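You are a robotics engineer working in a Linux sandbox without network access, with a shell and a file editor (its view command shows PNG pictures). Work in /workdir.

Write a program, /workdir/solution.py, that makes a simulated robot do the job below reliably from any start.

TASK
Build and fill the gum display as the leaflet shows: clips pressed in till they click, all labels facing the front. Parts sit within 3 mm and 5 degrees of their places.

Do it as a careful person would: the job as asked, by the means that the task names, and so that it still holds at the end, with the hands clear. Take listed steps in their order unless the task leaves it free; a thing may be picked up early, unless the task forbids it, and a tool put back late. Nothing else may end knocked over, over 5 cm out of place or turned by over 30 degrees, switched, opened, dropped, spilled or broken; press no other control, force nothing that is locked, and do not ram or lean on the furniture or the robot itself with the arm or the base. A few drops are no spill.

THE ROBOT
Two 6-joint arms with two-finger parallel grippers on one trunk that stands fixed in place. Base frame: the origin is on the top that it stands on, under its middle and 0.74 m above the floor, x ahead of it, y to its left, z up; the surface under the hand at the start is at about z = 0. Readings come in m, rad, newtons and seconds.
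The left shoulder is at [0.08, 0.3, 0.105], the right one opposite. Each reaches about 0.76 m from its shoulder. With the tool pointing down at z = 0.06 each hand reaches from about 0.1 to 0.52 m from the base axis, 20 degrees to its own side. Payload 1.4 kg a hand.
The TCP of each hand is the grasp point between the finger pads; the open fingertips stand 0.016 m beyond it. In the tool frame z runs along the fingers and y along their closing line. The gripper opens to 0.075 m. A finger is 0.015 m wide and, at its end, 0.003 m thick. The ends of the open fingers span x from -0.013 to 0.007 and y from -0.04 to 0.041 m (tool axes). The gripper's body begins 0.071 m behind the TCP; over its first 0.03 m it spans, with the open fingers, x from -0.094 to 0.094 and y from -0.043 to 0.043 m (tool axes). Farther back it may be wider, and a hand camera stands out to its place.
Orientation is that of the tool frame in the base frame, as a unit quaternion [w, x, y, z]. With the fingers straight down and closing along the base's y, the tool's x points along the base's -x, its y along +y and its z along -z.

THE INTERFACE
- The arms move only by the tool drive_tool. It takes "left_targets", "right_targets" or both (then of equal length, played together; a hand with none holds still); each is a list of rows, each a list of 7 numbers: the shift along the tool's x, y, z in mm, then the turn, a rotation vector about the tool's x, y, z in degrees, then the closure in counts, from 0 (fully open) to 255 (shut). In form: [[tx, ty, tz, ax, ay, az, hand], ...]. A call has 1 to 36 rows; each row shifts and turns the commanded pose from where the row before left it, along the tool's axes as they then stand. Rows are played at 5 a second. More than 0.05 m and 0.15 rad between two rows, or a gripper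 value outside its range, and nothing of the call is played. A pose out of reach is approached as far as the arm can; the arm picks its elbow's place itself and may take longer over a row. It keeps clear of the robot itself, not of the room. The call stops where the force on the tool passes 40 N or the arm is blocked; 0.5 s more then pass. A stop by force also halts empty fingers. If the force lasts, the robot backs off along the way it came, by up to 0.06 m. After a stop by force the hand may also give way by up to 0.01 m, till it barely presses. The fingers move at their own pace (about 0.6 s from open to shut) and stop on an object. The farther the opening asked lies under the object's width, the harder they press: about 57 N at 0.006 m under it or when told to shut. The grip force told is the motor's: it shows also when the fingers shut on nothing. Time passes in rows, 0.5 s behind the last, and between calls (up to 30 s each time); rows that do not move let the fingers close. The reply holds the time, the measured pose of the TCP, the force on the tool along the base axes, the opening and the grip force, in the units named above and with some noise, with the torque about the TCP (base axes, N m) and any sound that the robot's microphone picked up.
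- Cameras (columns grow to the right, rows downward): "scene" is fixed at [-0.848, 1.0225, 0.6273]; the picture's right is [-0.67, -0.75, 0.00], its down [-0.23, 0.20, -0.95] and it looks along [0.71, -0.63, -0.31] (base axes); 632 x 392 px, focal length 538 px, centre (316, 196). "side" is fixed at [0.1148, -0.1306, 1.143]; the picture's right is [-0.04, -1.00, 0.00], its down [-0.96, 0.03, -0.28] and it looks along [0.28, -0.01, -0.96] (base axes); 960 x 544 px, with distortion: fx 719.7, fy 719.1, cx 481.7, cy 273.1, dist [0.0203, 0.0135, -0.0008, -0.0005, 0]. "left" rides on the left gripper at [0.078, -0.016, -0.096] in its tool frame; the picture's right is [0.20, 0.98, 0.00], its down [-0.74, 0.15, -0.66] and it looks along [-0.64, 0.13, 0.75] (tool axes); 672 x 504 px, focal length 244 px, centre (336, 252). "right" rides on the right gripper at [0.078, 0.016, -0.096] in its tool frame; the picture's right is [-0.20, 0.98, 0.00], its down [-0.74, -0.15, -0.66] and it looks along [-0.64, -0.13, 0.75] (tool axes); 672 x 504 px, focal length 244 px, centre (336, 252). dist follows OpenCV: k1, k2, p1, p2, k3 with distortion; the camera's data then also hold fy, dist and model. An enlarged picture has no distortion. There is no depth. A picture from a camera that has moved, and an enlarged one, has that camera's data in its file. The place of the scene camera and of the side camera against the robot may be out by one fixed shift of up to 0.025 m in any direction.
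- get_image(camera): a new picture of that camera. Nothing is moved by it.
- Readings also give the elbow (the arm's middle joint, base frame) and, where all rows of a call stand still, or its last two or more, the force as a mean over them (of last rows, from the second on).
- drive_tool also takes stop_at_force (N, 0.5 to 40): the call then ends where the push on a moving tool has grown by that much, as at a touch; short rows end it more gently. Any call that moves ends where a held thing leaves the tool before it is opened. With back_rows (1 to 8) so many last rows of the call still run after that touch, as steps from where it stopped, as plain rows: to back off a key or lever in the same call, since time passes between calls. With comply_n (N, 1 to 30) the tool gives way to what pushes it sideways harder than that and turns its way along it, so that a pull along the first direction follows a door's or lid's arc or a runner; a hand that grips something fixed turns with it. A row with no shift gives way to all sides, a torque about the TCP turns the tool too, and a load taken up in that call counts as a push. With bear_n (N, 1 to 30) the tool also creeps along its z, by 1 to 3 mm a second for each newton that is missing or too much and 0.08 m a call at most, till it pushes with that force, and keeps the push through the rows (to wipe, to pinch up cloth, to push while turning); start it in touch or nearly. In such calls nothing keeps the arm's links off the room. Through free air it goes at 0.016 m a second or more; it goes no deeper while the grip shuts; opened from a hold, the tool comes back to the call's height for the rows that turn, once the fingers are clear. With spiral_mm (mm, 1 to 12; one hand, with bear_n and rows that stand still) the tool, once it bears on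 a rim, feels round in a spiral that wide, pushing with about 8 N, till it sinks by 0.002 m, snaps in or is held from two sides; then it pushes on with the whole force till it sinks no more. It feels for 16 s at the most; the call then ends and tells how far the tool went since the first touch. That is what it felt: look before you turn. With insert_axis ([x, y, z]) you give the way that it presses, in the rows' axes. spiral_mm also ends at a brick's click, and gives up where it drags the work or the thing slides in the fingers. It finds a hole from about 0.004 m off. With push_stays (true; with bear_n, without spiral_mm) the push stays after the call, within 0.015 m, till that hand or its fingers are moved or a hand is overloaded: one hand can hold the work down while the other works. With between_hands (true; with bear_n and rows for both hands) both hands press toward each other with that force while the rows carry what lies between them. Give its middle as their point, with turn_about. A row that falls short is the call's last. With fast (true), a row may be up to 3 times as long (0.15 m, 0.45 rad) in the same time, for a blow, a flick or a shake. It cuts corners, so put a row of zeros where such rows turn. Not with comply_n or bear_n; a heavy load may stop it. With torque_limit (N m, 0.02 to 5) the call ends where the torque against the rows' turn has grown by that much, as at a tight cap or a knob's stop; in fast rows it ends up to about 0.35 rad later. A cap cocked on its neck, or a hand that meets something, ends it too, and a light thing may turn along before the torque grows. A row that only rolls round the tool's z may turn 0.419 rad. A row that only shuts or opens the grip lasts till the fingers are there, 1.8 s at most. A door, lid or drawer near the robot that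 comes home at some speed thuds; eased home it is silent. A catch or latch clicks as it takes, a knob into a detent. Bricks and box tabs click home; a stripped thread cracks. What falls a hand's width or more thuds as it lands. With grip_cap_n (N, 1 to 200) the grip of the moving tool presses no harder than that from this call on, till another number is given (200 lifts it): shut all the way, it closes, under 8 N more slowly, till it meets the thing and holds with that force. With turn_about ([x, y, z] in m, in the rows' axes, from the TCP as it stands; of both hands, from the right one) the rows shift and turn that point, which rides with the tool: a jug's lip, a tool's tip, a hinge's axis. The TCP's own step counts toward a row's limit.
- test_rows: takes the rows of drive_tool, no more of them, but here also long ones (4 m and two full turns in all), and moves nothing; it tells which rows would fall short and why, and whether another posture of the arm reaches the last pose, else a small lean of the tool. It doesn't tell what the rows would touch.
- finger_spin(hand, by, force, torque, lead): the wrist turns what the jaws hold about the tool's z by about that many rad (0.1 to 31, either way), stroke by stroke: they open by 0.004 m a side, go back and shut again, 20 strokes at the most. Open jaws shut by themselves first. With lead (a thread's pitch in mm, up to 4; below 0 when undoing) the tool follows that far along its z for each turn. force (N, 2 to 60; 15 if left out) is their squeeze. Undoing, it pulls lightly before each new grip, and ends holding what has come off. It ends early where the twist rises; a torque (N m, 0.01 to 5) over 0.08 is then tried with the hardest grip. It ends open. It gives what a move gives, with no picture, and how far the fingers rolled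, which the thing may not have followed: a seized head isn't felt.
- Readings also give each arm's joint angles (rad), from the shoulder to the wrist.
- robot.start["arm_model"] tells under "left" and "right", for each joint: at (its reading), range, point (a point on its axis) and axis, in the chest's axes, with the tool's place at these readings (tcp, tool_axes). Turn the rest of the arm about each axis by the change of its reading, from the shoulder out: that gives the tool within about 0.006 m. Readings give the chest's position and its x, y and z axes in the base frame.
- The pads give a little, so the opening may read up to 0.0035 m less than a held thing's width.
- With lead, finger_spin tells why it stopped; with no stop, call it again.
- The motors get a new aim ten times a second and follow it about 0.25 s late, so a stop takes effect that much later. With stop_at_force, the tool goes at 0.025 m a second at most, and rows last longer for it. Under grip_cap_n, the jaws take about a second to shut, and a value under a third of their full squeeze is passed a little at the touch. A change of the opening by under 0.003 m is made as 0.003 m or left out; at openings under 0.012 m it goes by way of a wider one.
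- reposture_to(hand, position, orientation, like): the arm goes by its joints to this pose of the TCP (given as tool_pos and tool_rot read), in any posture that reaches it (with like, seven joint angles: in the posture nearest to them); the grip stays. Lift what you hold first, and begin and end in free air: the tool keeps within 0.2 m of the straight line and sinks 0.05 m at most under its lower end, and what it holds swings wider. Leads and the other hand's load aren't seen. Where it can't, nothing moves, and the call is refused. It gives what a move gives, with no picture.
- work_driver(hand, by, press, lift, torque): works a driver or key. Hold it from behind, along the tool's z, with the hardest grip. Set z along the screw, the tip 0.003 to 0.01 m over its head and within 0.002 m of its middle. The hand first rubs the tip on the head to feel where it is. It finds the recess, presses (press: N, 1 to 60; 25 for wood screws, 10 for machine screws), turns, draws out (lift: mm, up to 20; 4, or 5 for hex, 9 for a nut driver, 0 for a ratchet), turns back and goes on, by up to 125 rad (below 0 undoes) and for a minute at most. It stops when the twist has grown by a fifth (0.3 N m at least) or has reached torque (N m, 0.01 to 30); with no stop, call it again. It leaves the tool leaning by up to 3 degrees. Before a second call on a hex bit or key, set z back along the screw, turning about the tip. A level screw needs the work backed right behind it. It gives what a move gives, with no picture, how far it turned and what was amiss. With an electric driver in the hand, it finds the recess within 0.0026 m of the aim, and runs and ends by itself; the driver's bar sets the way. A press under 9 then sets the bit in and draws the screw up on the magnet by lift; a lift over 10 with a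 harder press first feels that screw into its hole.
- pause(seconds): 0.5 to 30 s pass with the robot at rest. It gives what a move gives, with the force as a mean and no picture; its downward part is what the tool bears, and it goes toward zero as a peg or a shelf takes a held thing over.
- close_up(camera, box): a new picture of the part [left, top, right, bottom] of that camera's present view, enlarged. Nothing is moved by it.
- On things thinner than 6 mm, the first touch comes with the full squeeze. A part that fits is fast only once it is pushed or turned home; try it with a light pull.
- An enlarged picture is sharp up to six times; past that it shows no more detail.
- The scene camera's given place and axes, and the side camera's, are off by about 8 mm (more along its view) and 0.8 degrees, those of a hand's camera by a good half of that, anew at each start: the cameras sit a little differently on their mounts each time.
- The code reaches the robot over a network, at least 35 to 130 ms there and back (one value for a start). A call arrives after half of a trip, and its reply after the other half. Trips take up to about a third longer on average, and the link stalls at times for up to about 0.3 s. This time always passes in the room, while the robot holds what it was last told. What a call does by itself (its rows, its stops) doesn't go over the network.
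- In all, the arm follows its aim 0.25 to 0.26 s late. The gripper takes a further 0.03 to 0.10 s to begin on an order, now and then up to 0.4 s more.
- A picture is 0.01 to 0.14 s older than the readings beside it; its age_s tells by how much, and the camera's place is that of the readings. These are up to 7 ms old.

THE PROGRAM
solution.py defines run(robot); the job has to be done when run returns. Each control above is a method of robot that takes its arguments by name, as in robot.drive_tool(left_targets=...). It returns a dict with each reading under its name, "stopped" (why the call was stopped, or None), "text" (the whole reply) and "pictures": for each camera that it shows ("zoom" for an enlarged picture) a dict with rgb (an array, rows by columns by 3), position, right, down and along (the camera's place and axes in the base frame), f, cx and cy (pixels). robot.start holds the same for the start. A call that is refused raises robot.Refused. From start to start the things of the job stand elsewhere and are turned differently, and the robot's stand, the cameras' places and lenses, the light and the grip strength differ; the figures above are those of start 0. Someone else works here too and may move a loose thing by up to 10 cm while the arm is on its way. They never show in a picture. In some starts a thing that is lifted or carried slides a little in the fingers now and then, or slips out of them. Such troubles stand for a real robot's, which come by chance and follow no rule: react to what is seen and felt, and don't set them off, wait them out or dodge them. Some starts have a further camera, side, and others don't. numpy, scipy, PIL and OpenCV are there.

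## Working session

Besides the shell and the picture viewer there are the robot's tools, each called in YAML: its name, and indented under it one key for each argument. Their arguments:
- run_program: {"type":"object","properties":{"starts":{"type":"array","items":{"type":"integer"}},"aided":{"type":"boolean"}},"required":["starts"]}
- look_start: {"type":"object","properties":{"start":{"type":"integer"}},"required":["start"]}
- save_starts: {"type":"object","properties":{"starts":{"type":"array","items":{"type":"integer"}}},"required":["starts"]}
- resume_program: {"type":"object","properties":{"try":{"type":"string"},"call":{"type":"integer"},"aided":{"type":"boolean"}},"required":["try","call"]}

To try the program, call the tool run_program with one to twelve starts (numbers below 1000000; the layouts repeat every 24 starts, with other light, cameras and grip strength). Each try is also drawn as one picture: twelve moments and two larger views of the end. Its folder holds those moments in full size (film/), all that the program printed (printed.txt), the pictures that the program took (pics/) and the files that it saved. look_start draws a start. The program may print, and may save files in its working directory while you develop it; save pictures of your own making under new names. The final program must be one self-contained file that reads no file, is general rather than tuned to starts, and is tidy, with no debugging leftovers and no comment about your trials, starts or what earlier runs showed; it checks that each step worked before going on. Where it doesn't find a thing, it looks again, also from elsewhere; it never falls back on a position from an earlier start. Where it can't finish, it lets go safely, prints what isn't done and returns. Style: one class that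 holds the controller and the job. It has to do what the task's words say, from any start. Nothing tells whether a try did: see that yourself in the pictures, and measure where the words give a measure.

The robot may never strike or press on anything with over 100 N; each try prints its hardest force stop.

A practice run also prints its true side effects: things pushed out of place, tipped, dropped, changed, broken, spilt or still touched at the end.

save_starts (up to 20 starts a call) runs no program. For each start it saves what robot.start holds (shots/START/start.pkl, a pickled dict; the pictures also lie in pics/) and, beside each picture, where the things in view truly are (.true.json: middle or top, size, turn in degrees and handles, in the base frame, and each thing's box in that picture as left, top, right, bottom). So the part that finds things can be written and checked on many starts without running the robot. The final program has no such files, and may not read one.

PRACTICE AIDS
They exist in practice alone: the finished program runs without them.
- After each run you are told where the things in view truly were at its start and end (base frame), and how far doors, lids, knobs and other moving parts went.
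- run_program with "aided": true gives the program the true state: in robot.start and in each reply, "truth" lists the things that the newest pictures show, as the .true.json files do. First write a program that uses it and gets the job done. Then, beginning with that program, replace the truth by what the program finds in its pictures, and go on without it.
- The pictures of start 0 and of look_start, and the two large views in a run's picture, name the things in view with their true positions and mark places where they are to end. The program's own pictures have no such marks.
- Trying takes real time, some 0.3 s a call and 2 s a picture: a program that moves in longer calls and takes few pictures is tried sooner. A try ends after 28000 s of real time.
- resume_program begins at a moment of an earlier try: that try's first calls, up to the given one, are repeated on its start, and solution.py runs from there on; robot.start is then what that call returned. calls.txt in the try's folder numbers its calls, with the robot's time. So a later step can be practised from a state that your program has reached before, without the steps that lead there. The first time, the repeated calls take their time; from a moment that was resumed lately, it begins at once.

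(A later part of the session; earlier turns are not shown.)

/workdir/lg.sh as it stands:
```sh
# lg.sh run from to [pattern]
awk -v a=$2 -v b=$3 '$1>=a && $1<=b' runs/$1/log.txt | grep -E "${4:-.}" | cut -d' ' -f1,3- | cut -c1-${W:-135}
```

```bash
cd /workdir && sed -n 283,720p src/i_job.py | head -c 29500
```

```text
        change = nudge(np.eye(4), share * gap(seen, self.base.pose) * [1, 1, 0, 0, 0, 1], self.base.pose[:3, 3])
        for thing in [self.base] + [place.thing for place in self.places if place.thing]:
            thing.pose = change @ thing.pose

    def go_and_see(self, arm, thing, before, points=None):
        """Brings the camera to a clear view of a thing, or of some points at it, that is unlike those before."""
        points = apply(thing.pose, thing.kind.points[::4]) if points is None else points
        radius, space = thing.kind.shape.radius, self.present_space(arm)
        space.floor, space.other[:, 3] = 0.075, space.other[:, 3] + 0.02
        other = self.arms[OTHER[arm.hand]]
        near, far = 0.19 + 0.6 * radius, 0.27 + 0.8 * radius + 0.14 * bool(other.load)
        q, steepness = viewpoints(arm, points.mean(0), (near, far), self.rng)
        free = room(space, q[:500]) > ROOM
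        if not free.any():
            raise RuntimeError(f"the {arm.hand} camera cannot get a view of the {thing.kind.name}")
        q, steepness = q[:500][free], steepness[:500][free]
        cameras = forward(arm.root, q) @ arm.mount
        eyes, pixels = cameras[:, :3, 3], project(arm.lens, apply(inv(cameras), points))
        hulls = self.hiders(thing, [apply(*ROBOT_SOLIDS[0]), *arm_solids(other, other.q, other.opening)])
        hidden = np.mean([np.any([behind(hull, point, eyes) for hull in hulls], 0) for point in points + 2 * MM * Z], 0)
        hidden += (abs(pixels - CLEAR_VIEW) > CLEAR_VIEW - 15).any(2).mean(1)
        costs = 6 * hidden + 3 * abs(steepness - 0.82) + 3 * norm(eyes - points.mean(0)) + stride(q, arm.q)
        traits = np.c_[0.8 * q, 5 * eyes]
        if before:
            costs -= cdist(traits, before).min(1)
        before.append(traits[costs.argmin()])
        self.travel(arm, read_joints(arm.errors, q[costs.argmin()]).clip(JOINT_LOW, JOINT_HIGH))

    def survey(self, wander=0.0):
        """Pictures of the whole table from both hands."""
        views = []
        for arm in self.arms.values():
            self.make_way(arm)
            arm.asked_opening = FULL_OPENING
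            for yaw, *rest in SURVEY:
                self.travel(arm, high_posture(arm.hand, yaw + self.rng.uniform(-wander, wander), *rest))
                views.append(self.look(arm))
        return views

    def learn_cameras(self, views):
        """Finds each camera's colour cast from the table, and its seat from the fingers that it sees."""
        shape, prior = fingers_shape(FULL_OPENING), spread(4, 0.35)
        for arm in self.arms.values():
            own = [view for view in views if view.hand == arm.hand]
            arm.table, fits = table_colour(own), []
            for view in own:
                view = with_edges(self.placed_view(view), "dark")
                view.pose = nominal_mount(arm.hand)
                found = search(shape, np.eye(4), prior, view, [], self.rng)
                fits.append(refine(shape, found, np.eye(4), prior, view, []))
            fits = sorted(fits, key=lambda fit: -fit.quality)[:3]
            arm.fingers = Record(pose=nudge(np.eye(4), gap(stacked(fits, "pose"), np.eye(4)).mean(0)),
                                 root=np.linalg.cholesky(fits[0].covariance + spread(0.3, 0.1)))
            arm.mount = true_mount(arm, arm.errors)

    def find_base(self, views):
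        """Finds the base, and the errors of both arms from how it looks to them in many postures."""
        kind, found = self.kinds["base"], []
        self.cover([self.placed_view(view) for view in views])
        for view in views:
            for spot in spots(kind, [view], *WORKSPACE)[:2]:
                scores, poses = match(kind, [view], spot)
                if scores.max() > 0.35:
                    guess = Record(kind=kind, pose=poses[scores.argmax()])
                    quarters = guess.pose @ turn(2, np.arange(4) * np.pi / 2)
                    found.append((self.fit(view, guess, spread([6, 6, 10], [1.5, 1.5, 3]), quarters), view))
        best = max((fit for fit, _ in found), key=lambda fit: fit.quality, default=None)
        if not best or best.quality < GOOD_FIT:
            raise RuntimeError("the base is not in sight")
        level = turn(2, np.arctan2(best.pose[1, 0], best.pose[0, 0]), best.pose[:3, 3] * [1, 1, 0])
        found = [(fit, view) for fit, view in found if fit.quality > GOOD_FIT and norm(gap(fit.pose, level)) < 0.3]
        sightings = [sighting(view, fit, kind.shape.centre) for fit, view in found
                     if all(fit.quality > other.quality - 0.12 for other, its in found if its.hand == view.hand)]
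        self.base = Record(kind=kind, pose=calibrate(self.arms, sightings, level))
        self.find_fixtures(views)
        for arm in self.arms.values():
            self.make_way(arm)
            before = []
            for _ in range(5):
                self.go_and_see(arm, self.base, before)
                view = self.look(arm, corners_of(self.base))
                J = jacobian(arm.root, view.q, apply(inv(view.tool), centre_of(self.base)))
                fit = self.fit(view, self.base, J @ J.T * DEG ** 2 + spread(3, 0.3), [self.base.pose] * 3)
                if fit.quality > GOOD_FIT + 0.12:
                    sightings.append(sighting(view, fit, kind.shape.centre))
                    self.base.pose = calibrate(self.arms, sightings, self.base.pose)

    def discover(self, names, views, least):
        """Adds things of the named kinds where their silhouettes fit best, the clearest first."""
        def rated(name, spot):
            scores, poses = match(self.kinds[name], views, spot)
            return Record(name=name, spot=spot, score=scores.max(), pose=poses[scores.argmax()])

        self.cover(views)
        candidates = [rated(name, spot) for name in sorted(set(names))
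                      for spot in spots(self.kinds[name], views, *WORKSPACE)[:4 * names.count(name) + 4]]
        while candidates and max(c.score for c in candidates) > least:
            best = max(candidates, key=lambda c: c.score)
            self.things.append(Record(kind=self.kinds[best.name], pose=best.pose))
            names.remove(best.name)
            self.cover(views)
            reach = 2.5 * self.kinds[best.name].shape.radius
            candidates = [rated(c.name, c.spot) if norm(c.spot - best.spot) < reach else c
                          for c in candidates if c.name in names]

    def polish(self, thing, views, prior):
        """Corrects a thing's place on the table by its edges in the views that show most of it; tells how they fit."""
        def shown(view):
            return len(outline(thing.kind.shape, thing.pose, view, self.blockers(view, thing)).points)

        fits = [self.fit(view, thing, prior) for view in sorted(views, key=shown)[-3:]]
        centre = thing.kind.shape.centre
        step = np.median(gap(stacked(fits, "pose"), thing.pose, centre), 0)
        thing.pose = nudge(thing.pose, step * [1, 1, 0, 0, 0, 1], centre)
        return stacked(fits, "quality").mean()

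    def clearest(self, kind, views, matches, prior, offset=np.eye(4)):
        """Of the things that these matches of silhouettes point to, the one whose edges fit best, and how well."""
        things = [Record(kind=kind, pose=poses[scores.argmax()] @ offset) for scores, poses in matches]
        rated = [(thing, self.polish(thing, views, prior)) for thing in things]
        return max(rated, key=lambda item: item[1], default=(None, 0))

    def find_fixtures(self, views):
        """Finds the tall things round the base: the leaflet, the cartons, and the sign in its holder."""
        self.things, kind = [self.base], self.kinds["leaflet"]
        self.cover([self.placed_view(view) for view in views])
        beyond = centre_of(self.base) + [(x, y, 0.1) for x in (0.25, 0.4) for y in (-0.15, 0, 0.15)]
        matches = [match(kind, views, spot) for spot in beyond]
        self.things.append(self.clearest(kind, views, matches, spread([12, 12, 3], [0.5, 0.5, 3]))[0])
        self.discover(["carton"] * 2, views, 0.25)
        self.find_sign(views)

    def find_sign(self, views):
        """Finds the brown holder over which the sign's edges fit best, and which way the sign faces."""
        kind = self.kinds["holder"]
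        holders = [thing for thing in self.things if thing.kind is kind]
        self.cover(views, *holders)
        matches = [match(kind, views, spot) for spot in spots(kind, views, *WORKSPACE)[:6]]
        sign, quality = self.clearest(self.kinds["sign"], views, matches, spread([8, 8, 2], [0.5, 0.5, 4]), IN_HOLDER)
        if quality > GOOD_FIT:
            if sum(print_ahead(sign, view) for view in views) < 0:
                sign.pose = sign.pose @ turn(2, np.pi)
            self.things = self.other_things(*holders) + [Record(kind=kind, pose=sign.pose @ inv(IN_HOLDER)), sign]

    def missing(self):
        """The names of the parts that are still needed and not known to lie anywhere."""
        names = [place.kind.name for place in self.places if not place.thing]
        for thing in self.loose():
            names.remove(thing.kind.name)
        return names

    def take_stock(self, views):
        self.discover(self.missing(), views, 0.25)

    def search_near(self, kind, point):
        """Looks round a point from close by for a part that has fallen onto or against other things."""
        region, before, views, fits = Record(kind=self.base.kind, pose=shift(point + 0.03 * Z)), [], [], []
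        arm = self.nearer_arm(region)
        self.make_way(arm)
        for _ in range(3):
            self.go_and_see(arm, region, before)
            views.append(self.look(arm, point + slab(300, 300, 0, 70) * MM))
        self.cover(views, *self.unlike(kind))
        higher = Record(**{**vars(kind), "rests": np.r_[shift(0.01 * Z) @ kind.rests, shift(0.045 * Z) @ kind.rests]})
        for spot in spots(higher, views, point, (0.16, 0.16))[:4]:
            thing = Record(kind=kind, pose=shift(spot - kind.shape.centre))
            fits += [self.fit_tumbled(views[k:] + views[:k], thing) for k in (0, 1)]
        best = max(fits, key=lambda fit: fit.quality, default=None)
        if best and best.quality > GOOD_FIT + 0.1:
            self.things.append(Record(kind=kind, pose=best.pose))

    def look_round(self):
        """Looks anew where the loose parts lie, and for those that are missing."""
        views = self.survey(0.3)
        self.things, self.lost = self.other_things(*self.lost), []
        for thing in filter(self.on_table, self.loose()):
            self.follow(thing, views)
        if "sign" in self.missing():
            self.find_sign(views)
        self.discover(self.missing(), views, 0.5)
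        for name in self.missing():
            self.cover(views, *self.unlike(self.kinds[name]))
            for point in [self.last_seen, *spots(self.kinds[name], views, *WORKSPACE)[:2], centre_of(self.base)]:
                if point is not None and name in self.missing():
                    self.attempt(self.search_near, self.kinds[name], point * [1, 1, 0])
        self.take_stock(views)

    def loose(self):
        return [thing for thing in self.things
                if thing.kind.grips and not any(place.thing is thing for place in self.places)]

    def over_base(self, thing):
        return (abs(apply(inv(self.base.pose), centre_of(thing))) < self.base.kind.shape.corners.max(0))[:2].all()

    def on_table(self, thing):
        heights = apply(thing.kind.stances, thing.kind.shape.centre[None])[..., 2]
        return abs(heights - centre_of(thing)[2]).min() < 5 * MM and not self.over_base(thing)

    def nearer_arm(self, thing):
        return self.arms["left" if centre_of(thing)[1] > 0 else "right"]

    def misfit(self, thing, place):
        """How far a part is from a place, as a share of what the task allows."""
        off = gap(thing.pose, self.base.pose @ place.pose @ place.kind.twins, place.kind.shape.centre)
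        return np.maximum(norm(off[:, :3]) / (3 * MM), norm(off[:, 3:]) / (5 * DEG)).min()

    def follow(self, thing, views):
        """Moves a loose part to where the views show it, at its place or near it."""
        self.cover(views, thing)
        centre, best = centre_of(thing), 0.2
        for spot in [centre] + spots(thing.kind, views, centre * [1, 1, 0], (0.15, 0.15))[:4]:
            scores, poses = match(thing.kind, views, spot)
            scores -= norm((spot - centre)[:2]) + 0.04 * norm(gap(poses, thing.pose)[:, 3:]).clip(max=1.5)
            if scores.max() > best:
                best, found = scores.max(), poses[scores.argmax()]
            if best > 0.5:
                break
        if best > 0.2:
            thing.pose = found

    def glance(self, arm, thing):
        """Follows a part and its neighbours on the table in a wide picture; tells whether it was still in place."""
        view, centre = self.look(arm), centre_of(thing)
        for each in sorted(filter(self.on_table, self.loose()), key=lambda each: each is thing):
            if norm(centre_of(each) - centre) < 0.2:
                self.follow(each, [view])
        return norm(centre_of(thing) - centre) < 0.03

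    def inspect(self, arm, thing):
        """Takes a close look at a loose part; from elsewhere again if it does not show."""
        kind, before, views, prior = thing.kind, [], [], spread([4, 4, 2], [1, 1, 4])
        self.make_way(arm)
        for count in range(4):
            self.go_and_see(arm, thing, before)
            if not self.glance(arm, thing) and not count:
                continue
            view = self.look(arm, centre_of(thing) + (corners_of(thing) - centre_of(thing)) * (1.6 if views else 1))
            views.append(view)
            self.cover([view], thing, self.over_base(thing) and self.base)
            guesses = likeliest(*match(kind, [view], centre_of(thing)), 5) if self.on_table(thing) else [thing.pose] * 4
            fit, lie = self.fit(view, thing, prior, guesses), spread([20, 20, 1.2], [1, 1, 20])
            if fit.quality < GOOD_FIT + 0.1 and len(views) > 1:
                other = self.fit_tumbled(views, thing)
                if other.quality > max(fit.quality, GOOD_FIT) + 0.1:
                    fit, lie = other, spread(10, 10)
            if fit.quality > GOOD_FIT and kind.name.endswith(("sign", "ticket")):
                ahead = print_ahead(Record(kind=kind, pose=fit.pose), view)
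                if ahead < -0.1:
                    fit = self.fit(view, thing, prior, [fit.pose @ turn(2, np.pi)] * 3)
                elif ahead < 0.1 and (kind.name != "sign" or self.on_table(thing)):
                    continue
            if fit.quality > GOOD_FIT + 0.07 * (len(views) == 1):
                thing.pose = weighed(fit, lie, kind.shape.centre).pose
                return
        self.lost, self.last_seen = self.lost + [thing], centre_of(thing)
        raise RuntimeError(f"the {kind.name} is not where it was")

    def check(self, arm, place, lenience, in_view=False):
        """Looks whether a pot or the sign sits in its place, from elsewhere again while that is in doubt.

        A part that is not well within what the task allows counts as loose again.
        """
        thing, before, seen = place.thing, [], False
        limit = min(0.45 + 0.05 * place.tries + lenience, 0.95)
        play = spread([2.5, 2.5, 0.3], [0.4, 0.4, 5])
        if place.depth:
            play = carried(spread(0.5, [2, 0.5, 0.5]), thing.kind.shape.centre - place.depth / 2 * Z)
        known = Record(pose=inv(self.base.pose) @ thing.pose, covariance=play)
        for count in range(3):
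            if count or not in_view:
                self.make_way(arm)
                self.go_and_see(arm, thing, before)
            found = self.measure(arm, thing, spread(2.5, [1, 1, 2 if place.depth else 5]))
            if found:
                known, seen = blend(known, self.against_base(arm, thing, found), thing.kind.shape.centre), True
                thing.pose = self.base.pose @ known.pose
                doubt = np.sqrt(np.diag(known.covariance) / np.diag(spread(3, 5))).max()
                if self.misfit(thing, place) + 2 * doubt < limit + 0.3:
                    break
        if not seen or self.misfit(thing, place) > limit:
            place.thing = None

    def check_base(self):
        """Looks whether the base has been moved, and follows it."""
        arm, before = self.arms[OTHER[self.holder().hand]] if self.holder() else self.nearer_arm(self.base), []
        self.make_way(arm)
        for _ in range(3):
            self.go_and_see(arm, self.base, before)
            view = self.look(arm)
            for steps in (np.zeros((3, 6)), self.rng.normal(0, [0.05, 0.05, 0, 0, 0, 0.2], (60, 6))):
                fit = self.fit(view, self.base, spread([12, 12, 2], [0.5, 0.5, 4]), nudge(self.base.pose, steps))
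                if fit.quality > GOOD_FIT + 0.15:
                    return self.move_base(fit.pose, 1)
        raise RuntimeError("the base is not in sight")

    # ------------------------------------------------------------ planning

    def grip_costs(self, arm, grips, thing, T, place=None):
        """What it costs to take or leave a part at pose T with each grip; infinite where that cannot be done."""
        holds = stacked(grips, "pose")
        tools, backs = T @ holds, T @ holds @ stacked(grips, "back")
        lift = shift(self.base.pose[:3, :3] @ ENTRY if place else thing.kind.lift - 0.018 * Z)
        costs = reach_costs(arm, tools, backs, lift @ tools)
        for width in np.unique(stacked(grips, "width")[np.isfinite(costs)]):
            chosen = np.isfinite(costs) & (stacked(grips, "width") == width)
            q = np.linspace(*inverse(arm.root, np.array([tools[chosen], backs[chosen]])), 3).reshape(-1, 6)
            opening = width + (RELEASE_PLAY if place else GRIP_PLAY)
            whole, others = self.space(arm, opening, [thing]), self.space(arm, opening, [thing, self.base])
            whole.floor, others.floor = apply(T, thing.kind.shape.corners)[:, 2].min(), -0.015
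            free = np.where(room(whole, q) > 0.001, room(others, q), 0)
            costs[chosen] += crowding(free.reshape(3, -1).min(0))
        if place:
            costs += 25 * max(norm((T - arm.root)[:2, 3]) - 0.42, 0)
        elif arm.failures:
            alike = [norm(gap(tools, failure) * np.repeat([1, 0.1], 3)) < 0.015 for failure in arm.failures]
            costs[np.sum(alike, 0) > 1] = np.inf
        chosen = np.isfinite(costs)
        aim, back = read_joints(arm.errors, inverse(arm.root, np.array([tools[chosen], backs[chosen]])))
        if place and place.clips:
            lean = PRESS_FORCES[-1] * lean_per_newton(arm.root, aim, inv(holds[chosen])[:, :3, 3])
            aim = aim + lean
            costs[chosen] += 3 * norm(lean[:, 3:]) + 20 * (0.03 - slack(aim)).clip(0)
        hand = tool_balls(RELEASE_PLAY if place else stacked(grips, "width").max() + GRIP_PLAY)
        free = clearance(apply(forward(arm_root(arm.hand), np.array([aim, back])), hand[:, :3]), hand[:, 3], FIXTURES)
        costs[chosen] += 300 * ((0.016 if place else 0.024) - free.min(0)).clip(0)
        return np.where(stacked(grips, "seats") | (not place), costs, np.inf)

    def room_for(self, thing, poses):
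        obstacles = FIXTURES + obstacles_of(self.other_things(thing))
        return clearance(apply(poses, thing.kind.points[::3]), 0, obstacles, enough=0.08)

    def free_stations(self, thing):
        """The costs of the grips at the stations on the table, where there is room for the part."""
        stations = thing.kind.stations
        return stations.table_costs + np.float32(2 * crowding(self.room_for(thing, stations.table) - 0.02))[:, None]

    def meeting(self, thing, costs, *hands):
        """The best station in the air at which two (arm, grip) can both hold a part, or None."""
        air = thing.kind.stations.air
        costs = costs + 8 * (0.2 - norm(air[:, :2, 3] - self.base.pose[:2, 3])).clip(0)
        for T in air[np.argsort(costs)[:min(40, np.isfinite(costs).sum())]]:
            ways = [inverse(arm.root, T @ grip.pose @ shift(np.outer([0, 0.6, 1.3], grip.back[:3, 3])))
                    for arm, grip in hands]
            fine = all(slack(read_joints(arm.errors, q)).min() > 0.03 for (arm, _), q in zip(hands, ways))
            for (arm, grip), q, (other, its_grip), its_q in zip(hands, ways, hands[::-1], ways[::-1]):
                space = self.space(arm, grip.width + GRIP_PLAY, [thing], apply(inv(grip.pose), thing.kind.points))
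                fine = fine and room(space, q).min() > ROOM
                space.tool, space.obstacles = tool_balls(grip.width + GRIP_PLAY), []
                space.other = arm_balls(other.root, its_q[0], tool_balls(its_grip.width))
                fine = fine and room(space, q).min() > 0.003
                space.tool = HAND_BALLS
                fine = fine and room(space, q).min() > 0.012
            if fine:
                return T
        return None

    def plan(self, thing, place):
        """The first step of the cheapest way to bring a part to its place, or None if there is no way.

        A step names the arm and its grip, and where the part goes: into its place, to the taker or onto the table.
        """
        def costs_at(*where):
            return np.concatenate([self.grip_costs(arm, [grip for each, grip in hands if each is arm], thing, *where)
                                   for arm in arms])

        kind, arms = thing.kind, list(self.arms.values())
        hands = [(arm, grip) for arm in arms for grip in kind.grips]
        holder = self.holder()
        if holder:
            held = next(k for k, (arm, grip) in enumerate(hands) if arm is holder and grip is holder.grip.pattern)
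            hands[held] = holder, holder.grip
            start = np.where(np.arange(len(hands)) == held, 0, np.inf)
        else:
            start = costs_at(thing.pose)
        goals = place.pose @ kind.twins
        finish = np.array([costs_at(self.base.pose @ goal, place) for goal in goals])
        if holder:
            finish[:, held] += 2 * holder.grip.faults
        holding = np.array([grip.cost for _, grip in hands])
        table, pairs = self.free_stations(thing), kind.stations.pair_costs.copy()
        for _ in range(150):
            chain, cost = cheapest_chain(start, finish.min(0), holding, table, pairs)
            if not np.isfinite(cost):
                break
            steps = []
            for (this, station), (then, _) in zip(chain, chain[1:]):
                if station is None:
                    T = self.meeting(thing, kind.stations.air_costs[:, [this, then]].sum(1), hands[this], hands[then])
                    steps.append(Record(action="pass", pose=T, taker=hands[then]) if T is not None else None)
                    if T is None:
                        pairs[this, then] = np.inf
                else:
                    T = kind.stations.table[station]
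                    possible = np.isfinite(costs_at(T))
                    table[station, ~possible] = np.inf
                    steps.append(Record(action="rest", pose=T) if possible[[this, then]].all() else None)
            steps.append(Record(action="seat", pose=goals[finish[:, chain[-1][0]].argmin()]))
            if all(steps):
                steps[0].arm, steps[0].grip = hands[chain[0][0]]
                steps[0].cost = cost
                return steps[0]
        return None

    def improvise(self, thing):
        """A step that takes a part with a skewed grip, where none of the usual ones reaches it, or None."""
        best, step = np.inf, None
        for arm, count in product(self.arms.values(), range(16)):
            tools, costs, patterns = skewed(thing, self.rng)
            within = np.flatnonzero(np.isfinite(reach_costs(arm, tools)))[:300 * (1 + count)]
            chosen = within[np.argsort(costs[within])[:300]]
            if len(chosen):
                grips = [Record(**{**vars(patterns[k]), "pose": inv(thing.pose) @ tools[k]}) for k in chosen]
                costs = costs[chosen] + self.grip_costs(arm, grips, thing, thing.pose)
                if costs.min() < best:
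                    best, step = costs.min(), Record(action="lift", arm=arm, grip=grips[costs.argmin()])
        return step

    def first_step(self, thing, place):
        """A step that takes up a part and that the robot's guard of its own body lets pass, or None."""
        for _ in range(15):
            step = thing.kind is place.kind and self.plan(thing, place) or self.improvise(thing)
            if not step:
                break
            arm, T = step.arm, thing.pose @ step.grip.pose
            self.set_opening(arm, step.grip.width + GRIP_PLAY)
            way = np.linspace(arm.aim, self.posture(arm, shift(-0.003 * Z) @ T), 9)[1:]
            verdict = self.robot.test_rows(**self.rows(arm, way))["text"]
            if "robot's body" not in verdict or "no clear posture" not in verdict:
                return step
            arm.failures += [T, T]
        return None

    def hindrance(self, thing):
        """The neighbour that keeps the hands from a part, or None."""
        things = self.things
        near = sorted(filter(self.on_table, self.loose()), key=lambda each: norm(centre_of(each) - centre_of(thing)))
        for each in near[:5]:
            self.things = self.other_things(each)
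```

```bash
cd /workdir && cat src/z_dev.py; python sm.py $(ls -dv runs/029_start33*)
```

```text
# ======================= development hooks
import pickle,time,traceback,functools
np.set_printoptions(precision=2,suppress=True,linewidth=200)
SALT=0
U=np.r_[[1e3]*3,[180/np.pi]*3]
class Taped:
    def __init__(s,robot):
        s.known=[];s.fresh=[];s.robot=robot;s.start=robot.start;s.Refused=robot.Refused;s.n=0;s.t=0;s.wait=0;s.last=robot.start
        s.f=open('tape.pkl','wb') if getattr(robot,'offline',None) is not True else None;s.put('start',{},robot.start)
    def put(s,name,k,r):
        if s.f: pickle.dump((name,k,{**r,'pictures':{c:{a:b for a,b in p.items() if a!='rgb'} for c,p in (r.get('pictures') or {}).items()}}),s.f);s.f.flush()
    def __getattr__(s,name):
        def call(**k):
            t=time.time();s.n+=1
            try: r=getattr(s.robot,name)(**k)
            except s.Refused as e: s.put(name,k,{'refused':str(e)});raise
            s.wait+=time.time()-t;s.put(name,k,r);s.t=r.get('time_s',s.t)
            if 'left_opening' in r: s.last=r
            T=r.get('truth') or []
            for t in T.get('things',[]) if isinstance(T,dict) else T:
                if 'centre' not in t: continue
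                same=[k for k in s.known if k['name']==t['name'] and norm(np.subtract(k['centre'],t['centre']))<.012]
                if not any(norm(np.subtract(k['centre'],t['centre']))<.0012 and abs(k['yaw']-t['yaw'])<1.5 for k in same): s.fresh.append(t)
                s.known=[k for k in s.known if not any(k is x for x in same)]+[t]
            return r
        return call
def xyz(T): return '(%d,%d,%d y%d t%d)'%(*(T[:3,3]*1e3),np.arctan2(T[1,0],T[0,0])/DEG,np.arccos(np.clip(T[2,2],-1,1))/DEG)
def gname(g): T=g.pose;return 'tip(%d,%d,%d) dir%s w%d'%(*(apply(T,FINGER_TIP*Z)*1e3),T[:3,2].round(1),g.width*1e3)
def F(v): return '['+' '.join('%.1f'%x for x in np.ravel(v))+']'
class Dev(DisplayBuilder):
    def __init__(s,robot):
        s.log=open('log.txt','w');s.fits=open('fits.pkl','wb');s.t0=time.time();super().__init__(Taped(robot))
    def p(s,*a): print('%d %.0fs'%(s.robot.n,s.robot.t),*a,file=s.log,flush=True)
    DROPS={};drng=None
    def drive(s,arm,Q):
        if s.drng is None: s.drng=np.random.default_rng(int(s.robot.start['pictures']['left']['rgb'].sum())+SALT);s.left=dict(s.DROPS)
        w=arm.load and arm.load.kind.name.split()[-1]
        if w and s.travelling and len(Q)>3 and s.left.get(w,(0,0))[1] and s.drng.random()<s.left[w][0] and not s.over_base(arm.load):
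            s.left[w]=s.left[w][0],s.left[w][1]-1;k=s.drng.integers(0,min(len(Q)-1,6))
            if k: super().drive(arm,Q[:k])
            arm.asked_opening=arm.opening+.012;super().drive(arm,Q[k:k+1]);s.p('FORCED DROP',arm.load.kind.name,k,xyz(arm.load.pose));raise RuntimeError('forced drop')
        return super().drive(arm,Q)
    travelling=False
    def search_near(s,kind,point):
        n=len(s.things);super().search_near(kind,point);s.p('SEARCH',kind.name,F(point*1e3),[xyz(t.pose) for t in s.things[n:]])
    def fit_tumbled(s,views,thing):
        f=super().fit_tumbled(views,thing);s.p('   tumbled %.2f'%f.quality,F(apply(f.pose,thing.kind.shape.centre)*1e3));return f
    def read(s,r):
        super().read(r)
        if 1:
            if r.get('stopped') or r.get('heard'): s.p('  !!',r.get('stopped'),r.get('heard'))
            extra=[l for l in r['text'].split('\n') if l and not l.startswith(('left_','right_','chest','time_s','heard','left joints allow','right joints allow'))]
            if extra!=getattr(s,'extra',None) and len(' '.join(extra))>30: s.p('  text',' '.join(extra)[:300])
            s.extra=extra
    def travel(s,arm,q):
        s.travelling=True
        try: super().travel(arm,q)
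        finally: s.travelling=False
        e=abs(arm.q-arm.aim).max()/DEG
        if e>2.5: s.p('  LAG',arm.hand,(arm.q-arm.aim)/DEG)
    def fit(s,view,thing,prior,guesses=None):
        f=super().fit(view,thing,prior,guesses)
        if s.quiet is None: s.show(view,thing,f)
        else: s.quiet.append((view,thing,f))
        return f
    quiet=None
    def show(s,view,thing,f):
        sh=thing.kind.shape
        s.p('   fit',view.hand[0],thing.kind.name,'q%.2f'%f.quality,F(gap(f.pose,thing.pose,sh.centre)*U),'sd',F(np.sqrt(np.diag(f.covariance))*U))
        pickle.dump((s.robot.n,thing.kind.name,thing.pose,f.pose,f.quality,[(t.kind.name,t.pose) for t in s.things if t is not thing]),s.fits);s.fits.flush()
        im=view.rgb.astype(np.uint8)[...,::-1].copy()
        for u in outline(sh,f.pose,view,s.blockers(view,thing)).pixels: cv2.circle(im,tuple((u*8).round().astype(int)),7,(0,0,255),-1,cv2.LINE_AA,3)
        cv2.imwrite('fit_%04d_%s.jpg'%(s.robot.n,thing.kind.name.split()[-1]),im)
        return f
    def take_stock(s,views):
        super().take_stock(views);s.p('stock',len(s.things),*['%s%s'%(t.kind.name,xyz(t.pose)) for t in s.things]);s.p('errors',*[a.errors[:6]*ERROR_SPREAD[:6]/DEG for a in s.arms.values()])
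        pickle.dump([(t.kind.name,t.pose) for t in s.things],open('stock%d.pkl'%sum(bool(p.thing) for p in s.places),'wb'))
    def plan(s,thing,place):
        t=time.time();r=super().plan(thing,place)
        s.p(' plan',thing.kind.name,xyz(thing.pose),r and '%s %s %s %s cost %.1f'%(r.arm.hand,gname(r.grip),r.action,xyz(r.pose),r.cost),'%.1fs'%(time.time()-t));return r
    def settle(s,arm,T,points,*a):
        n=s.robot.n;super().settle(arm,T,points,*a);s.p('  settle',s.robot.n-n,F(gap(s.tool(arm),T,points.mean(0))*U))
    def press(s,arm,T,force):
        r=super().press(arm,T,force);s.p('  press',force,s.clicked,F(gap(arm.grip.pose@inv(T)@s.tool(arm)@inv(arm.grip.pose),np.eye(4))*U),s.robot.last[arm.hand+'_contact_force']);return r
    def set_opening(s,arm,w):
        super().set_opening(arm,w)
        if not w: s.p('  shut',arm.hand,'%.1f'%(arm.opening*1e3),s.robot.last[arm.hand+'_grip_force'])
    def grasp(s,arm,thing,grip,*a): s.p(' grasp',arm.hand,gname(grip));super().grasp(arm,thing,grip,*a)
    def advance(s,place):
        s.p('PLACE',place.kind.name,xyz(place.pose),'cpu %.0f'%(time.time()-s.t0-s.robot.wait))
        super().advance(place)
        s.p('DONE' if place.thing else 'RESTED',place.kind.name)
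    def find_base(s,views):
        global calibrate
        c0=calibrate
        def calibrate(arms,sightings,base):
            B=c0(arms,sightings,base);pickle.dump(({h:Record(hand=h,errors=a.errors,root=a.root,fingers=a.fingers,mount=a.mount,table=a.table) for h,a in arms.items()},sightings,B),open('sight.pkl','wb'));return B
        try: super().find_base(views)
        finally: calibrate=c0
    def attempt(s,*a):
        r=super().attempt(*a)
        if not r: e=s.trouble;s.p('TROUBLE',e,*dict.fromkeys(f.name for f in traceback.extract_tb(e.__traceback__)[1:]))
        return r
    def gauge(s,arm,helper,goal):
        r=super().gauge(arm,helper,goal);s.p('  GAUGE','H' if helper else '-',F(r.off.mean(0)*1e3),'maxxy %.1f maxz %.1f doubt %.1f'%(norm(r.off[:,:2]).max()*1e3,r.off[:,2].max()*1e3,r.doubt*1e3));return r
    def against_base(s,arm,thing,found):
        r=super().against_base(arm,thing,found);s.p('   rel',arm.hand[0],F(np.r_[r.pose[:3,3],Rotation.from_matrix(r.pose[:3,:3]).as_euler('zyx')[::-1]]*U),'sd',F(np.sqrt(np.diag(r.covariance))*U),'MOVED' if found.moved else '');return r
    def check(s,arm,place,*a):
        t=place.thing;super().check(arm,place,*a);s.p('  CHECK',t.kind.name,s.true_off(place),'%.2f'%s.misfit(t,place),bool(place.thing))
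    def true_off(s,place):
        K=s.robot.known;B=[t for t in K if 'base' in t['name']];w=place.kind.name.split()
        C=[t for t in K if all(x in t['name'] for x in w) and 'holder' not in t['name']]
        if not B or not C: return '-'
        G=turn(2,B[-1]['yaw']*DEG,np.array(B[-1]['centre'])*[1,1,0])@place.pose
        t=min(C[::-1],key=lambda t:norm(apply(inv(G),t['centre'])-place.kind.shape.centre)>.02)
        return 'true'+F(np.r_[(apply(inv(G),t['centre'])-place.kind.shape.centre)*1e3,(t['yaw']-np.arctan2(G[1,0],G[0,0])/DEG+90)%(180 if len(place.kind.twins)>1 else 360)-90,t['tilt']])
    def look(s,arm,around=None):
        v=super().look(arm,around)
        for t in s.robot.fresh:
            if s.base and not any(norm(s.tool(a)[:3,3]-t['centre'])<.11 and a.load and a.load.kind.name.split()[-1] in t['name'] for a in s.arms.values()):
                d=min([norm(centre_of(x)-t['centre']) for x in s.things if all(w in t['name'] for w in x.kind.name.split())],default=1)
                if d>.006 and len(s.things)>15 or 'base' in t['name']: s.p('  TRUTH',t['name'],t['centre'],t['yaw'],t['tilt'],'off %.0f'%(d*1e3))
        s.robot.fresh=[];return v
    def improvise(s,thing):
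        r=super().improvise(thing);s.p('FETCH',thing.kind.name,r and F(gap(r.grip.pose,r.grip.pattern.pose,FINGER_TIP*Z)*U));return r
    def put_away(s,arm): s.p('PUTAWAY');super().put_away(arm)
    def look_round(s): s.p('LOOKROUND',s.missing(),len(s.lost));super().look_round()
    def measure(s,arm,thing,*a):
        s.quiet=[];r=super().measure(arm,thing,*a);Q,s.quiet=s.quiet,None
        s.show(*Q[0])
        if len(Q)>1: s.show(*max(Q[1:],key=lambda q:q[2].quality));s.p('   wide',len(Q)-1,r and F(gap(r.pose,thing.pose,thing.kind.shape.centre)*U))
        return r
    def build(s):
        super().build();s.p('FINAL',*['%s %s'%(p.kind.name.split()[-1][:2],s.true_off(p)[4:]) for p in s.places if s.true_off(p)!='-'])
33  di:LRhh14 di:L[141 forced drop@hand_over/travel/drive]{146 divider 283}{146 divider 280} di:LOOKLR14 di:LR20 di:LR20 pu:LRhh25 pu:R_ pu:{429 pusher 35}{429 pusher 13}LRhh20 pu:R_ pu:LR20 ra:L!{586 rail 1000}{586 rail 1000} ra:LOOKR{629 rail 69}{629 rail 71}[629 rail is not where it should be@pick/grasp]{633 rail 91} ra:Rhhhh14 ti:RL_ ti:{735 ticket 33}{735 ticket 11}L_ ti:{756 ticket 34}{756 ticket 8}L_ ti:{776 ticket 33}{776 ticket 10}R[791 forced drop@set_down/travel/drive] ti:LOOKR_ ti:LR14 ti:RL_ ti:R20 ti:L_ ti:{1001 ticket 35}{1001 ticket 10}L_ ti:{1025 ticket 35}{1025 ticket 11}L_ ti:{1046 ticket 34}{1046 ticket 10}L_ ti:{1068 ticket 34}{1068 ticket 10}L_ ti:{1089 ticket 35}{1089 ticket 10}L_ END
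```

```bash
cd /workdir && W=220 sh lg.sh 029_start33 700 1110 'plan|PLACE|TRUTH|grasp|RESTED|DONE|FORCED|shut|stock' 
```

```text
701  plan mint ticket (431,-355,8 y54 t102) right tip(0,-1,3) dir[ 0.  -1.   0.3] w48 pass (317,76,104 y-178 t51) cost 10.1 0.2s
703  grasp right tip(0,-1,3) dir[ 0.  -1.   0.3] w48
709   shut right 47.0 58.1
712  plan mint ticket (432,-355,42 y53 t103) right tip(0,-2,2) dir[ 0.  -1.   0.3] w48 pass (317,76,104 y-178 t51) cost 10.3 0.2s
716  grasp left tip(0,0,9) dir[-0.2  0.  -1. ] w3
721   shut left 3.2 57.5
727  plan mint ticket (319,72,101 y-179 t52) left tip(1,0,10) dir[-0.2 -0.  -1. ] w3 rest (157,66,0 y-179 t0) cost 6.8 0.1s
733 RESTED mint ticket
733 PLACE mint ticket (-66,-90,9 y0 t0) cpu 239
733  plan mint ticket (157,66,0 y-179 t0) left tip(0,0,9) dir[-0.2  0.  -1. ] w3 rest (157,66,0 y-179 t0) cost 6.6 0.2s
735   TRUTH mint price ticket [0.156, 0.068, 0.048] -179.0 1 off 33
735   TRUTH mint price ticket [0.156, 0.066, 0.026] -179.0 1 off 11
739  plan mint ticket (156,66,0 y-179 t0) left tip(0,0,9) dir[-0.2  0.  -1. ] w3 rest (157,66,0 y-179 t0) cost 6.6 0.2s
741  grasp left tip(0,0,9) dir[-0.2  0.  -1. ] w3
746   shut left 3.0 57.9
748  plan mint ticket (155,68,31 y-179 t0) left tip(0,0,10) dir[-0.2  0.  -1. ] w3 rest (157,66,0 y-179 t0) cost 6.8 0.1s
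754 RESTED mint ticket
754 PLACE mint ticket (-66,-90,9 y0 t0) cpu 241
754  plan mint ticket (157,66,0 y-179 t0) left tip(0,0,9) dir[-0.2  0.  -1. ] w3 rest (157,66,0 y-179 t0) cost 6.6 0.2s
756   TRUTH mint price ticket [0.156, 0.067, 0.049] -179.0 0 off 34
756   TRUTH mint price ticket [0.157, 0.065, 0.023] -179.0 1 off 8
757  plan mint ticket (156,66,0 y-179 t0) left tip(0,0,9) dir[-0.2  0.  -1. ] w3 rest (157,66,0 y-179 t0) cost 6.6 0.2s
759  grasp left tip(0,0,9) dir[-0.2  0.  -1. ] w3
764   shut left 3.0 58.4
766  plan mint ticket (156,69,29 y-178 t1) left tip(0,0,10) dir[-0.2  0.  -1. ] w3 rest (157,66,0 y-179 t0) cost 6.8 0.1s
772 RESTED mint ticket
772 PLACE strawberry ticket (0,-90,9 y0 t0) cpu 243
772  plan strawberry ticket (442,-462,7 y0 t103) right tip(0,-2,3) dir[ 0. -1.  0.] w48 rest (326,-10,7 y-136 t103) cost 10.0 0.1s
776   TRUTH mint price ticket [0.156, 0.068, 0.048] -179.0 0 off 33
776   TRUTH mint price ticket [0.157, 0.067, 0.025] -179.0 1 off 10
777  plan strawberry ticket (439,-459,8 y2 t102) right tip(-12,4,2) dir[ 0.3 -1.   0. ] w4 rest (403,123,7 y-26 t103) cost 10.1 0.1s
779  grasp right tip(-12,4,2) dir[ 0.3 -1.   0. ] w4
786   shut right 4.0 58.0
789  plan strawberry ticket (441,-460,45 y2 t103) right tip(-13,5,2) dir[ 0.3 -1.  -0. ] w4 rest (403,123,7 y-26 t103) cost 10.2 0.1s
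791 FORCED DROP strawberry ticket 2 (493,-354,94 y-2 t101)
792   shut right 0.0 44.1
796 PLACE strawberry ticket (0,-90,9 y0 t0) cpu 245
832 stock 23 base(271,-226,0 y-9 t0) leaflet(513,-215,0 y-89 t0) carton(633,285,0 y82 t0) carton(590,-726,0 y97 t0) holder(292,-627,0 y177 t0) sign(292,-627,3 y177 t0) divider(305,-222,9 y80 t0) divider(175,-200,9 y80 t0
832  plan strawberry ticket (488,-391,7 y-14 t103) right tip(-12,4,2) dir[ 0.3 -1.   0. ] w4 rest (403,123,7 y-26 t103) cost 10.1 0.1s
835  plan strawberry ticket (487,-390,8 y-11 t102) right tip(-12,5,2) dir[ 0.5 -0.9  0. ] w4 rest (383,170,7 y-16 t103) cost 10.2 0.1s
837  grasp right tip(-12,5,2) dir[ 0.5 -0.9  0. ] w4
845   shut right 4.0 58.6
848  plan strawberry ticket (487,-393,46 y-11 t102) right tip(-11,5,2) dir[ 0.5 -0.9 -0. ] w4 rest (383,170,7 y-16 t103) cost 10.3 0.1s
854 RESTED strawberry ticket
854 PLACE strawberry ticket (0,-90,9 y0 t0) cpu 249
854  plan strawberry ticket (383,170,7 y-16 t103) left tip(0,-2,4) dir[ 0. -1.  0.] w48 pass (380,83,85 y-9 t43) cost 5.2 0.2s
859  plan strawberry ticket (381,170,8 y-16 t102) left tip(0,-2,4) dir[ 0. -1.  0.] w48 pass (380,83,85 y-9 t43) cost 5.2 0.1s
861  grasp left tip(0,-2,4) dir[ 0. -1.  0.] w48
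867   shut left 47.0 57.8
869  plan strawberry ticket (380,172,36 y-16 t102) left tip(0,-3,4) dir[-0. -1. -0.] w48 pass (380,83,85 y-9 t43) cost 5.3 0.1s
873  grasp right tip(-8,0,13) dir[ 0.  0. -1.] w3
880   shut right 3.0 58.9
886  plan strawberry ticket (380,83,82 y-9 t44) right tip(-8,0,13) dir[-0. -0. -1.] w3 seat (0,-90,9 y0 t0) cost 1.9 0.1s
903 DONE strawberry ticket
903 PLACE lemon ticket (66,-90,9 y0 t0) cpu 253
903  plan lemon ticket (101,-626,7 y-30 t99) right tip(0,1,4) dir[ 0.   1.  -0.3] w48 pass (375,89,95 y27 t44) cost 8.7 0.2s
906  plan lemon ticket (102,-627,7 y149 t102) right tip(0,-1,4) dir[ 0.  -1.  -0.3] w48 pass (345,105,93 y-148 t24) cost 8.9 0.1s
908  grasp right tip(0,-1,4) dir[ 0.  -1.  -0.3] w48
914   shut right 47.0 57.6
916  plan lemon ticket (99,-626,38 y149 t101) right tip(0,-1,3) dir[-0.  -1.  -0.3] w48 pass (345,105,93 y-148 t24) cost 9.0 0.1s
920  grasp left tip(0,0,9) dir[-0.2  0.  -1. ] w3
928   shut left 3.0 58.7
934  plan lemon ticket (346,102,92 y-148 t24) left tip(1,0,9) dir[-0.2  0.  -1. ] w3 rest (269,76,0 y94 t0) cost 5.5 0.1s
940 RESTED lemon ticket
940 PLACE lemon ticket (66,-90,9 y0 t0) cpu 256
940  plan lemon ticket (269,76,0 y94 t0) right tip(7,0,14) dir[ 0.2  0.  -1. ] w3 seat (66,-90,9 y0 t0) cost 1.4 0.1s
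945  plan lemon ticket (269,77,0 y94 t0) right tip(7,0,14) dir[ 0.2  0.  -1. ] w3 seat (66,-90,9 y0 t0) cost 1.4 0.1s
947  grasp right tip(7,0,14) dir[ 0.2  0.  -1. ] w3
955   shut right 3.0 58.3
957  plan lemon ticket (269,77,28 y94 t0) right tip(6,0,13) dir[ 0.2  0.  -1. ] w3 seat (66,-90,9 y0 t0) cost 1.7 0.1s
976 DONE lemon ticket
976 PLACE mint ticket (-66,-90,9 y0 t0) cpu 259
976  plan mint ticket (157,66,0 y180 t0) left tip(0,0,9) dir[-0.2  0.  -1. ] w3 rest (157,66,0 y-179 t0) cost 6.5 0.2s
981  plan mint ticket (157,66,0 y-179 t0) left tip(0,0,9) dir[-0.2  0.  -1. ] w3 rest (157,66,0 y-179 t0) cost 6.5 0.2s
983  grasp left tip(0,0,9) dir[-0.2  0.  -1. ] w3
991   shut left 3.0 57.7
993  plan mint ticket (159,67,32 y-179 t1) left tip(0,0,9) dir[-0.2  0.  -1. ] w3 rest (157,66,0 y-179 t0) cost 6.8 0.1s
999 RESTED mint ticket
999 PLACE mint ticket (-66,-90,9 y0 t0) cpu 261
999  plan mint ticket (157,66,0 y-179 t0) left tip(0,0,9) dir[-0.2  0.  -1. ] w3 rest (157,66,0 y-179 t0) cost 6.5 0.2s
1001   TRUTH mint price ticket [0.158, 0.066, 0.05] -179.0 0 off 35
1001   TRUTH mint price ticket [0.158, 0.065, 0.025] -179.0 0 off 10
1005  plan mint ticket (157,66,0 y-179 t0) left tip(0,0,9) dir[-0.2  0.  -1. ] w3 rest (157,66,0 y-179 t0) cost 6.5 0.2s
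1007  grasp left tip(0,0,9) dir[-0.2  0.  -1. ] w3
1015   shut left 3.0 57.5
1017  plan mint ticket (157,70,33 y-179 t1) left tip(0,0,8) dir[-0.2  0.  -1. ] w3 rest (157,66,0 y-179 t0) cost 6.8 0.4s
1023 RESTED mint ticket
1023 PLACE mint ticket (-66,-90,9 y0 t0) cpu 263
1023  plan mint ticket (157,66,0 y-179 t0) left tip(0,0,9) dir[-0.2  0.  -1. ] w3 rest (157,66,0 y-179 t0) cost 6.5 0.4s
1025   TRUTH mint price ticket [0.157, 0.066, 0.05] -180.0 0 off 35
1025   TRUTH mint price ticket [0.157, 0.066, 0.026] -180.0 0 off 11
1026  plan mint ticket (156,67,1 y-179 t0) left tip(0,0,9) dir[-0.2  0.  -1. ] w3 rest (157,66,0 y-179 t0) cost 6.5 0.2s
1028  grasp left tip(0,0,9) dir[-0.2  0.  -1. ] w3
1036   shut left 3.0 57.9
1038  plan mint ticket (156,70,31 y-178 t1) left tip(1,0,8) dir[-0.2 -0.  -1. ] w3 rest (157,66,0 y-179 t0) cost 6.8 0.1s
1044 RESTED mint ticket
1044 PLACE mint ticket (-66,-90,9 y0 t0) cpu 266
1044  plan mint ticket (157,66,0 y-179 t0) left tip(0,0,9) dir[-0.2  0.  -1. ] w3 rest (157,66,0 y-179 t0) cost 6.5 0.2s
1046   TRUTH mint price ticket [0.157, 0.067, 0.049] -180.0 0 off 34
1046   TRUTH mint price ticket [0.158, 0.065, 0.025] -180.0 0 off 10
1050  plan mint ticket (156,66,0 y-179 t0) left tip(0,0,9) dir[-0.2  0.  -1. ] w3 rest (157,66,0 y-179 t0) cost 6.5 0.2s
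1052  grasp left tip(0,0,9) dir[-0.2  0.  -1. ] w3
1058   shut left 3.0 58.6
1060  plan mint ticket (156,69,31 y-179 t0) left tip(0,0,10) dir[-0.2  0.  -1. ] w3 rest (157,66,0 y-179 t0) cost 6.8 0.1s
1066 RESTED mint ticket
1066 PLACE mint ticket (-66,-90,9 y0 t0) cpu 268
1066  plan mint ticket (157,66,0 y-179 t0) left tip(0,0,9) dir[-0.2  0.  -1. ] w3 rest (157,66,0 y-179 t0) cost 6.5 0.2s
1068   TRUTH mint price ticket [0.157, 0.067, 0.049] -179.0 0 off 34
1068   TRUTH mint price ticket [0.157, 0.065, 0.025] -179.0 0 off 10
1069  plan mint ticket (156,67,0 y-179 t0) left tip(0,0,9) dir[-0.2  0.  -1. ] w3 rest (157,66,0 y-179 t0) cost 6.5 0.2s
1071  grasp left tip(0,0,9) dir[-0.2  0.  -1. ] w3
1079   shut left 3.0 57.8
1081  plan mint ticket (158,71,33 y-179 t1) left tip(0,0,10) dir[-0.2  0.  -1. ] w3 rest (157,66,0 y-179 t0) cost 6.8 0.1s
1087 RESTED mint ticket
1087 PLACE mint ticket (-66,-90,9 y0 t0) cpu 270
1087  plan mint ticket (157,66,0 y-179 t0) left tip(0,0,9) dir[-0.2  0.  -1. ] w3 rest (157,66,0 y-179 t0) cost 6.5 0.5s
1089   TRUTH mint price ticket [0.158, 0.068, 0.05] -179.0 0 off 35
1089   TRUTH mint price ticket [0.157, 0.068, 0.025] -179.0 0 off 10
1090  plan mint ticket (158,66,0 y-179 t0) left tip(0,0,9) dir[-0.2  0.  -1. ] w3 rest (157,66,0 y-179 t0) cost 6.5 0.2s
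1092  grasp left tip(0,0,9) dir[-0.2  0.  -1. ] w3
1100   shut left 3.0 58.2
1102  plan mint ticket (159,69,30 y-179 t1) left tip(1,0,8) dir[-0.2 -0.  -1. ] w3 rest (157,66,0 y-179 t0) cost 6.8 0.2s
1108 RESTED mint ticket
```

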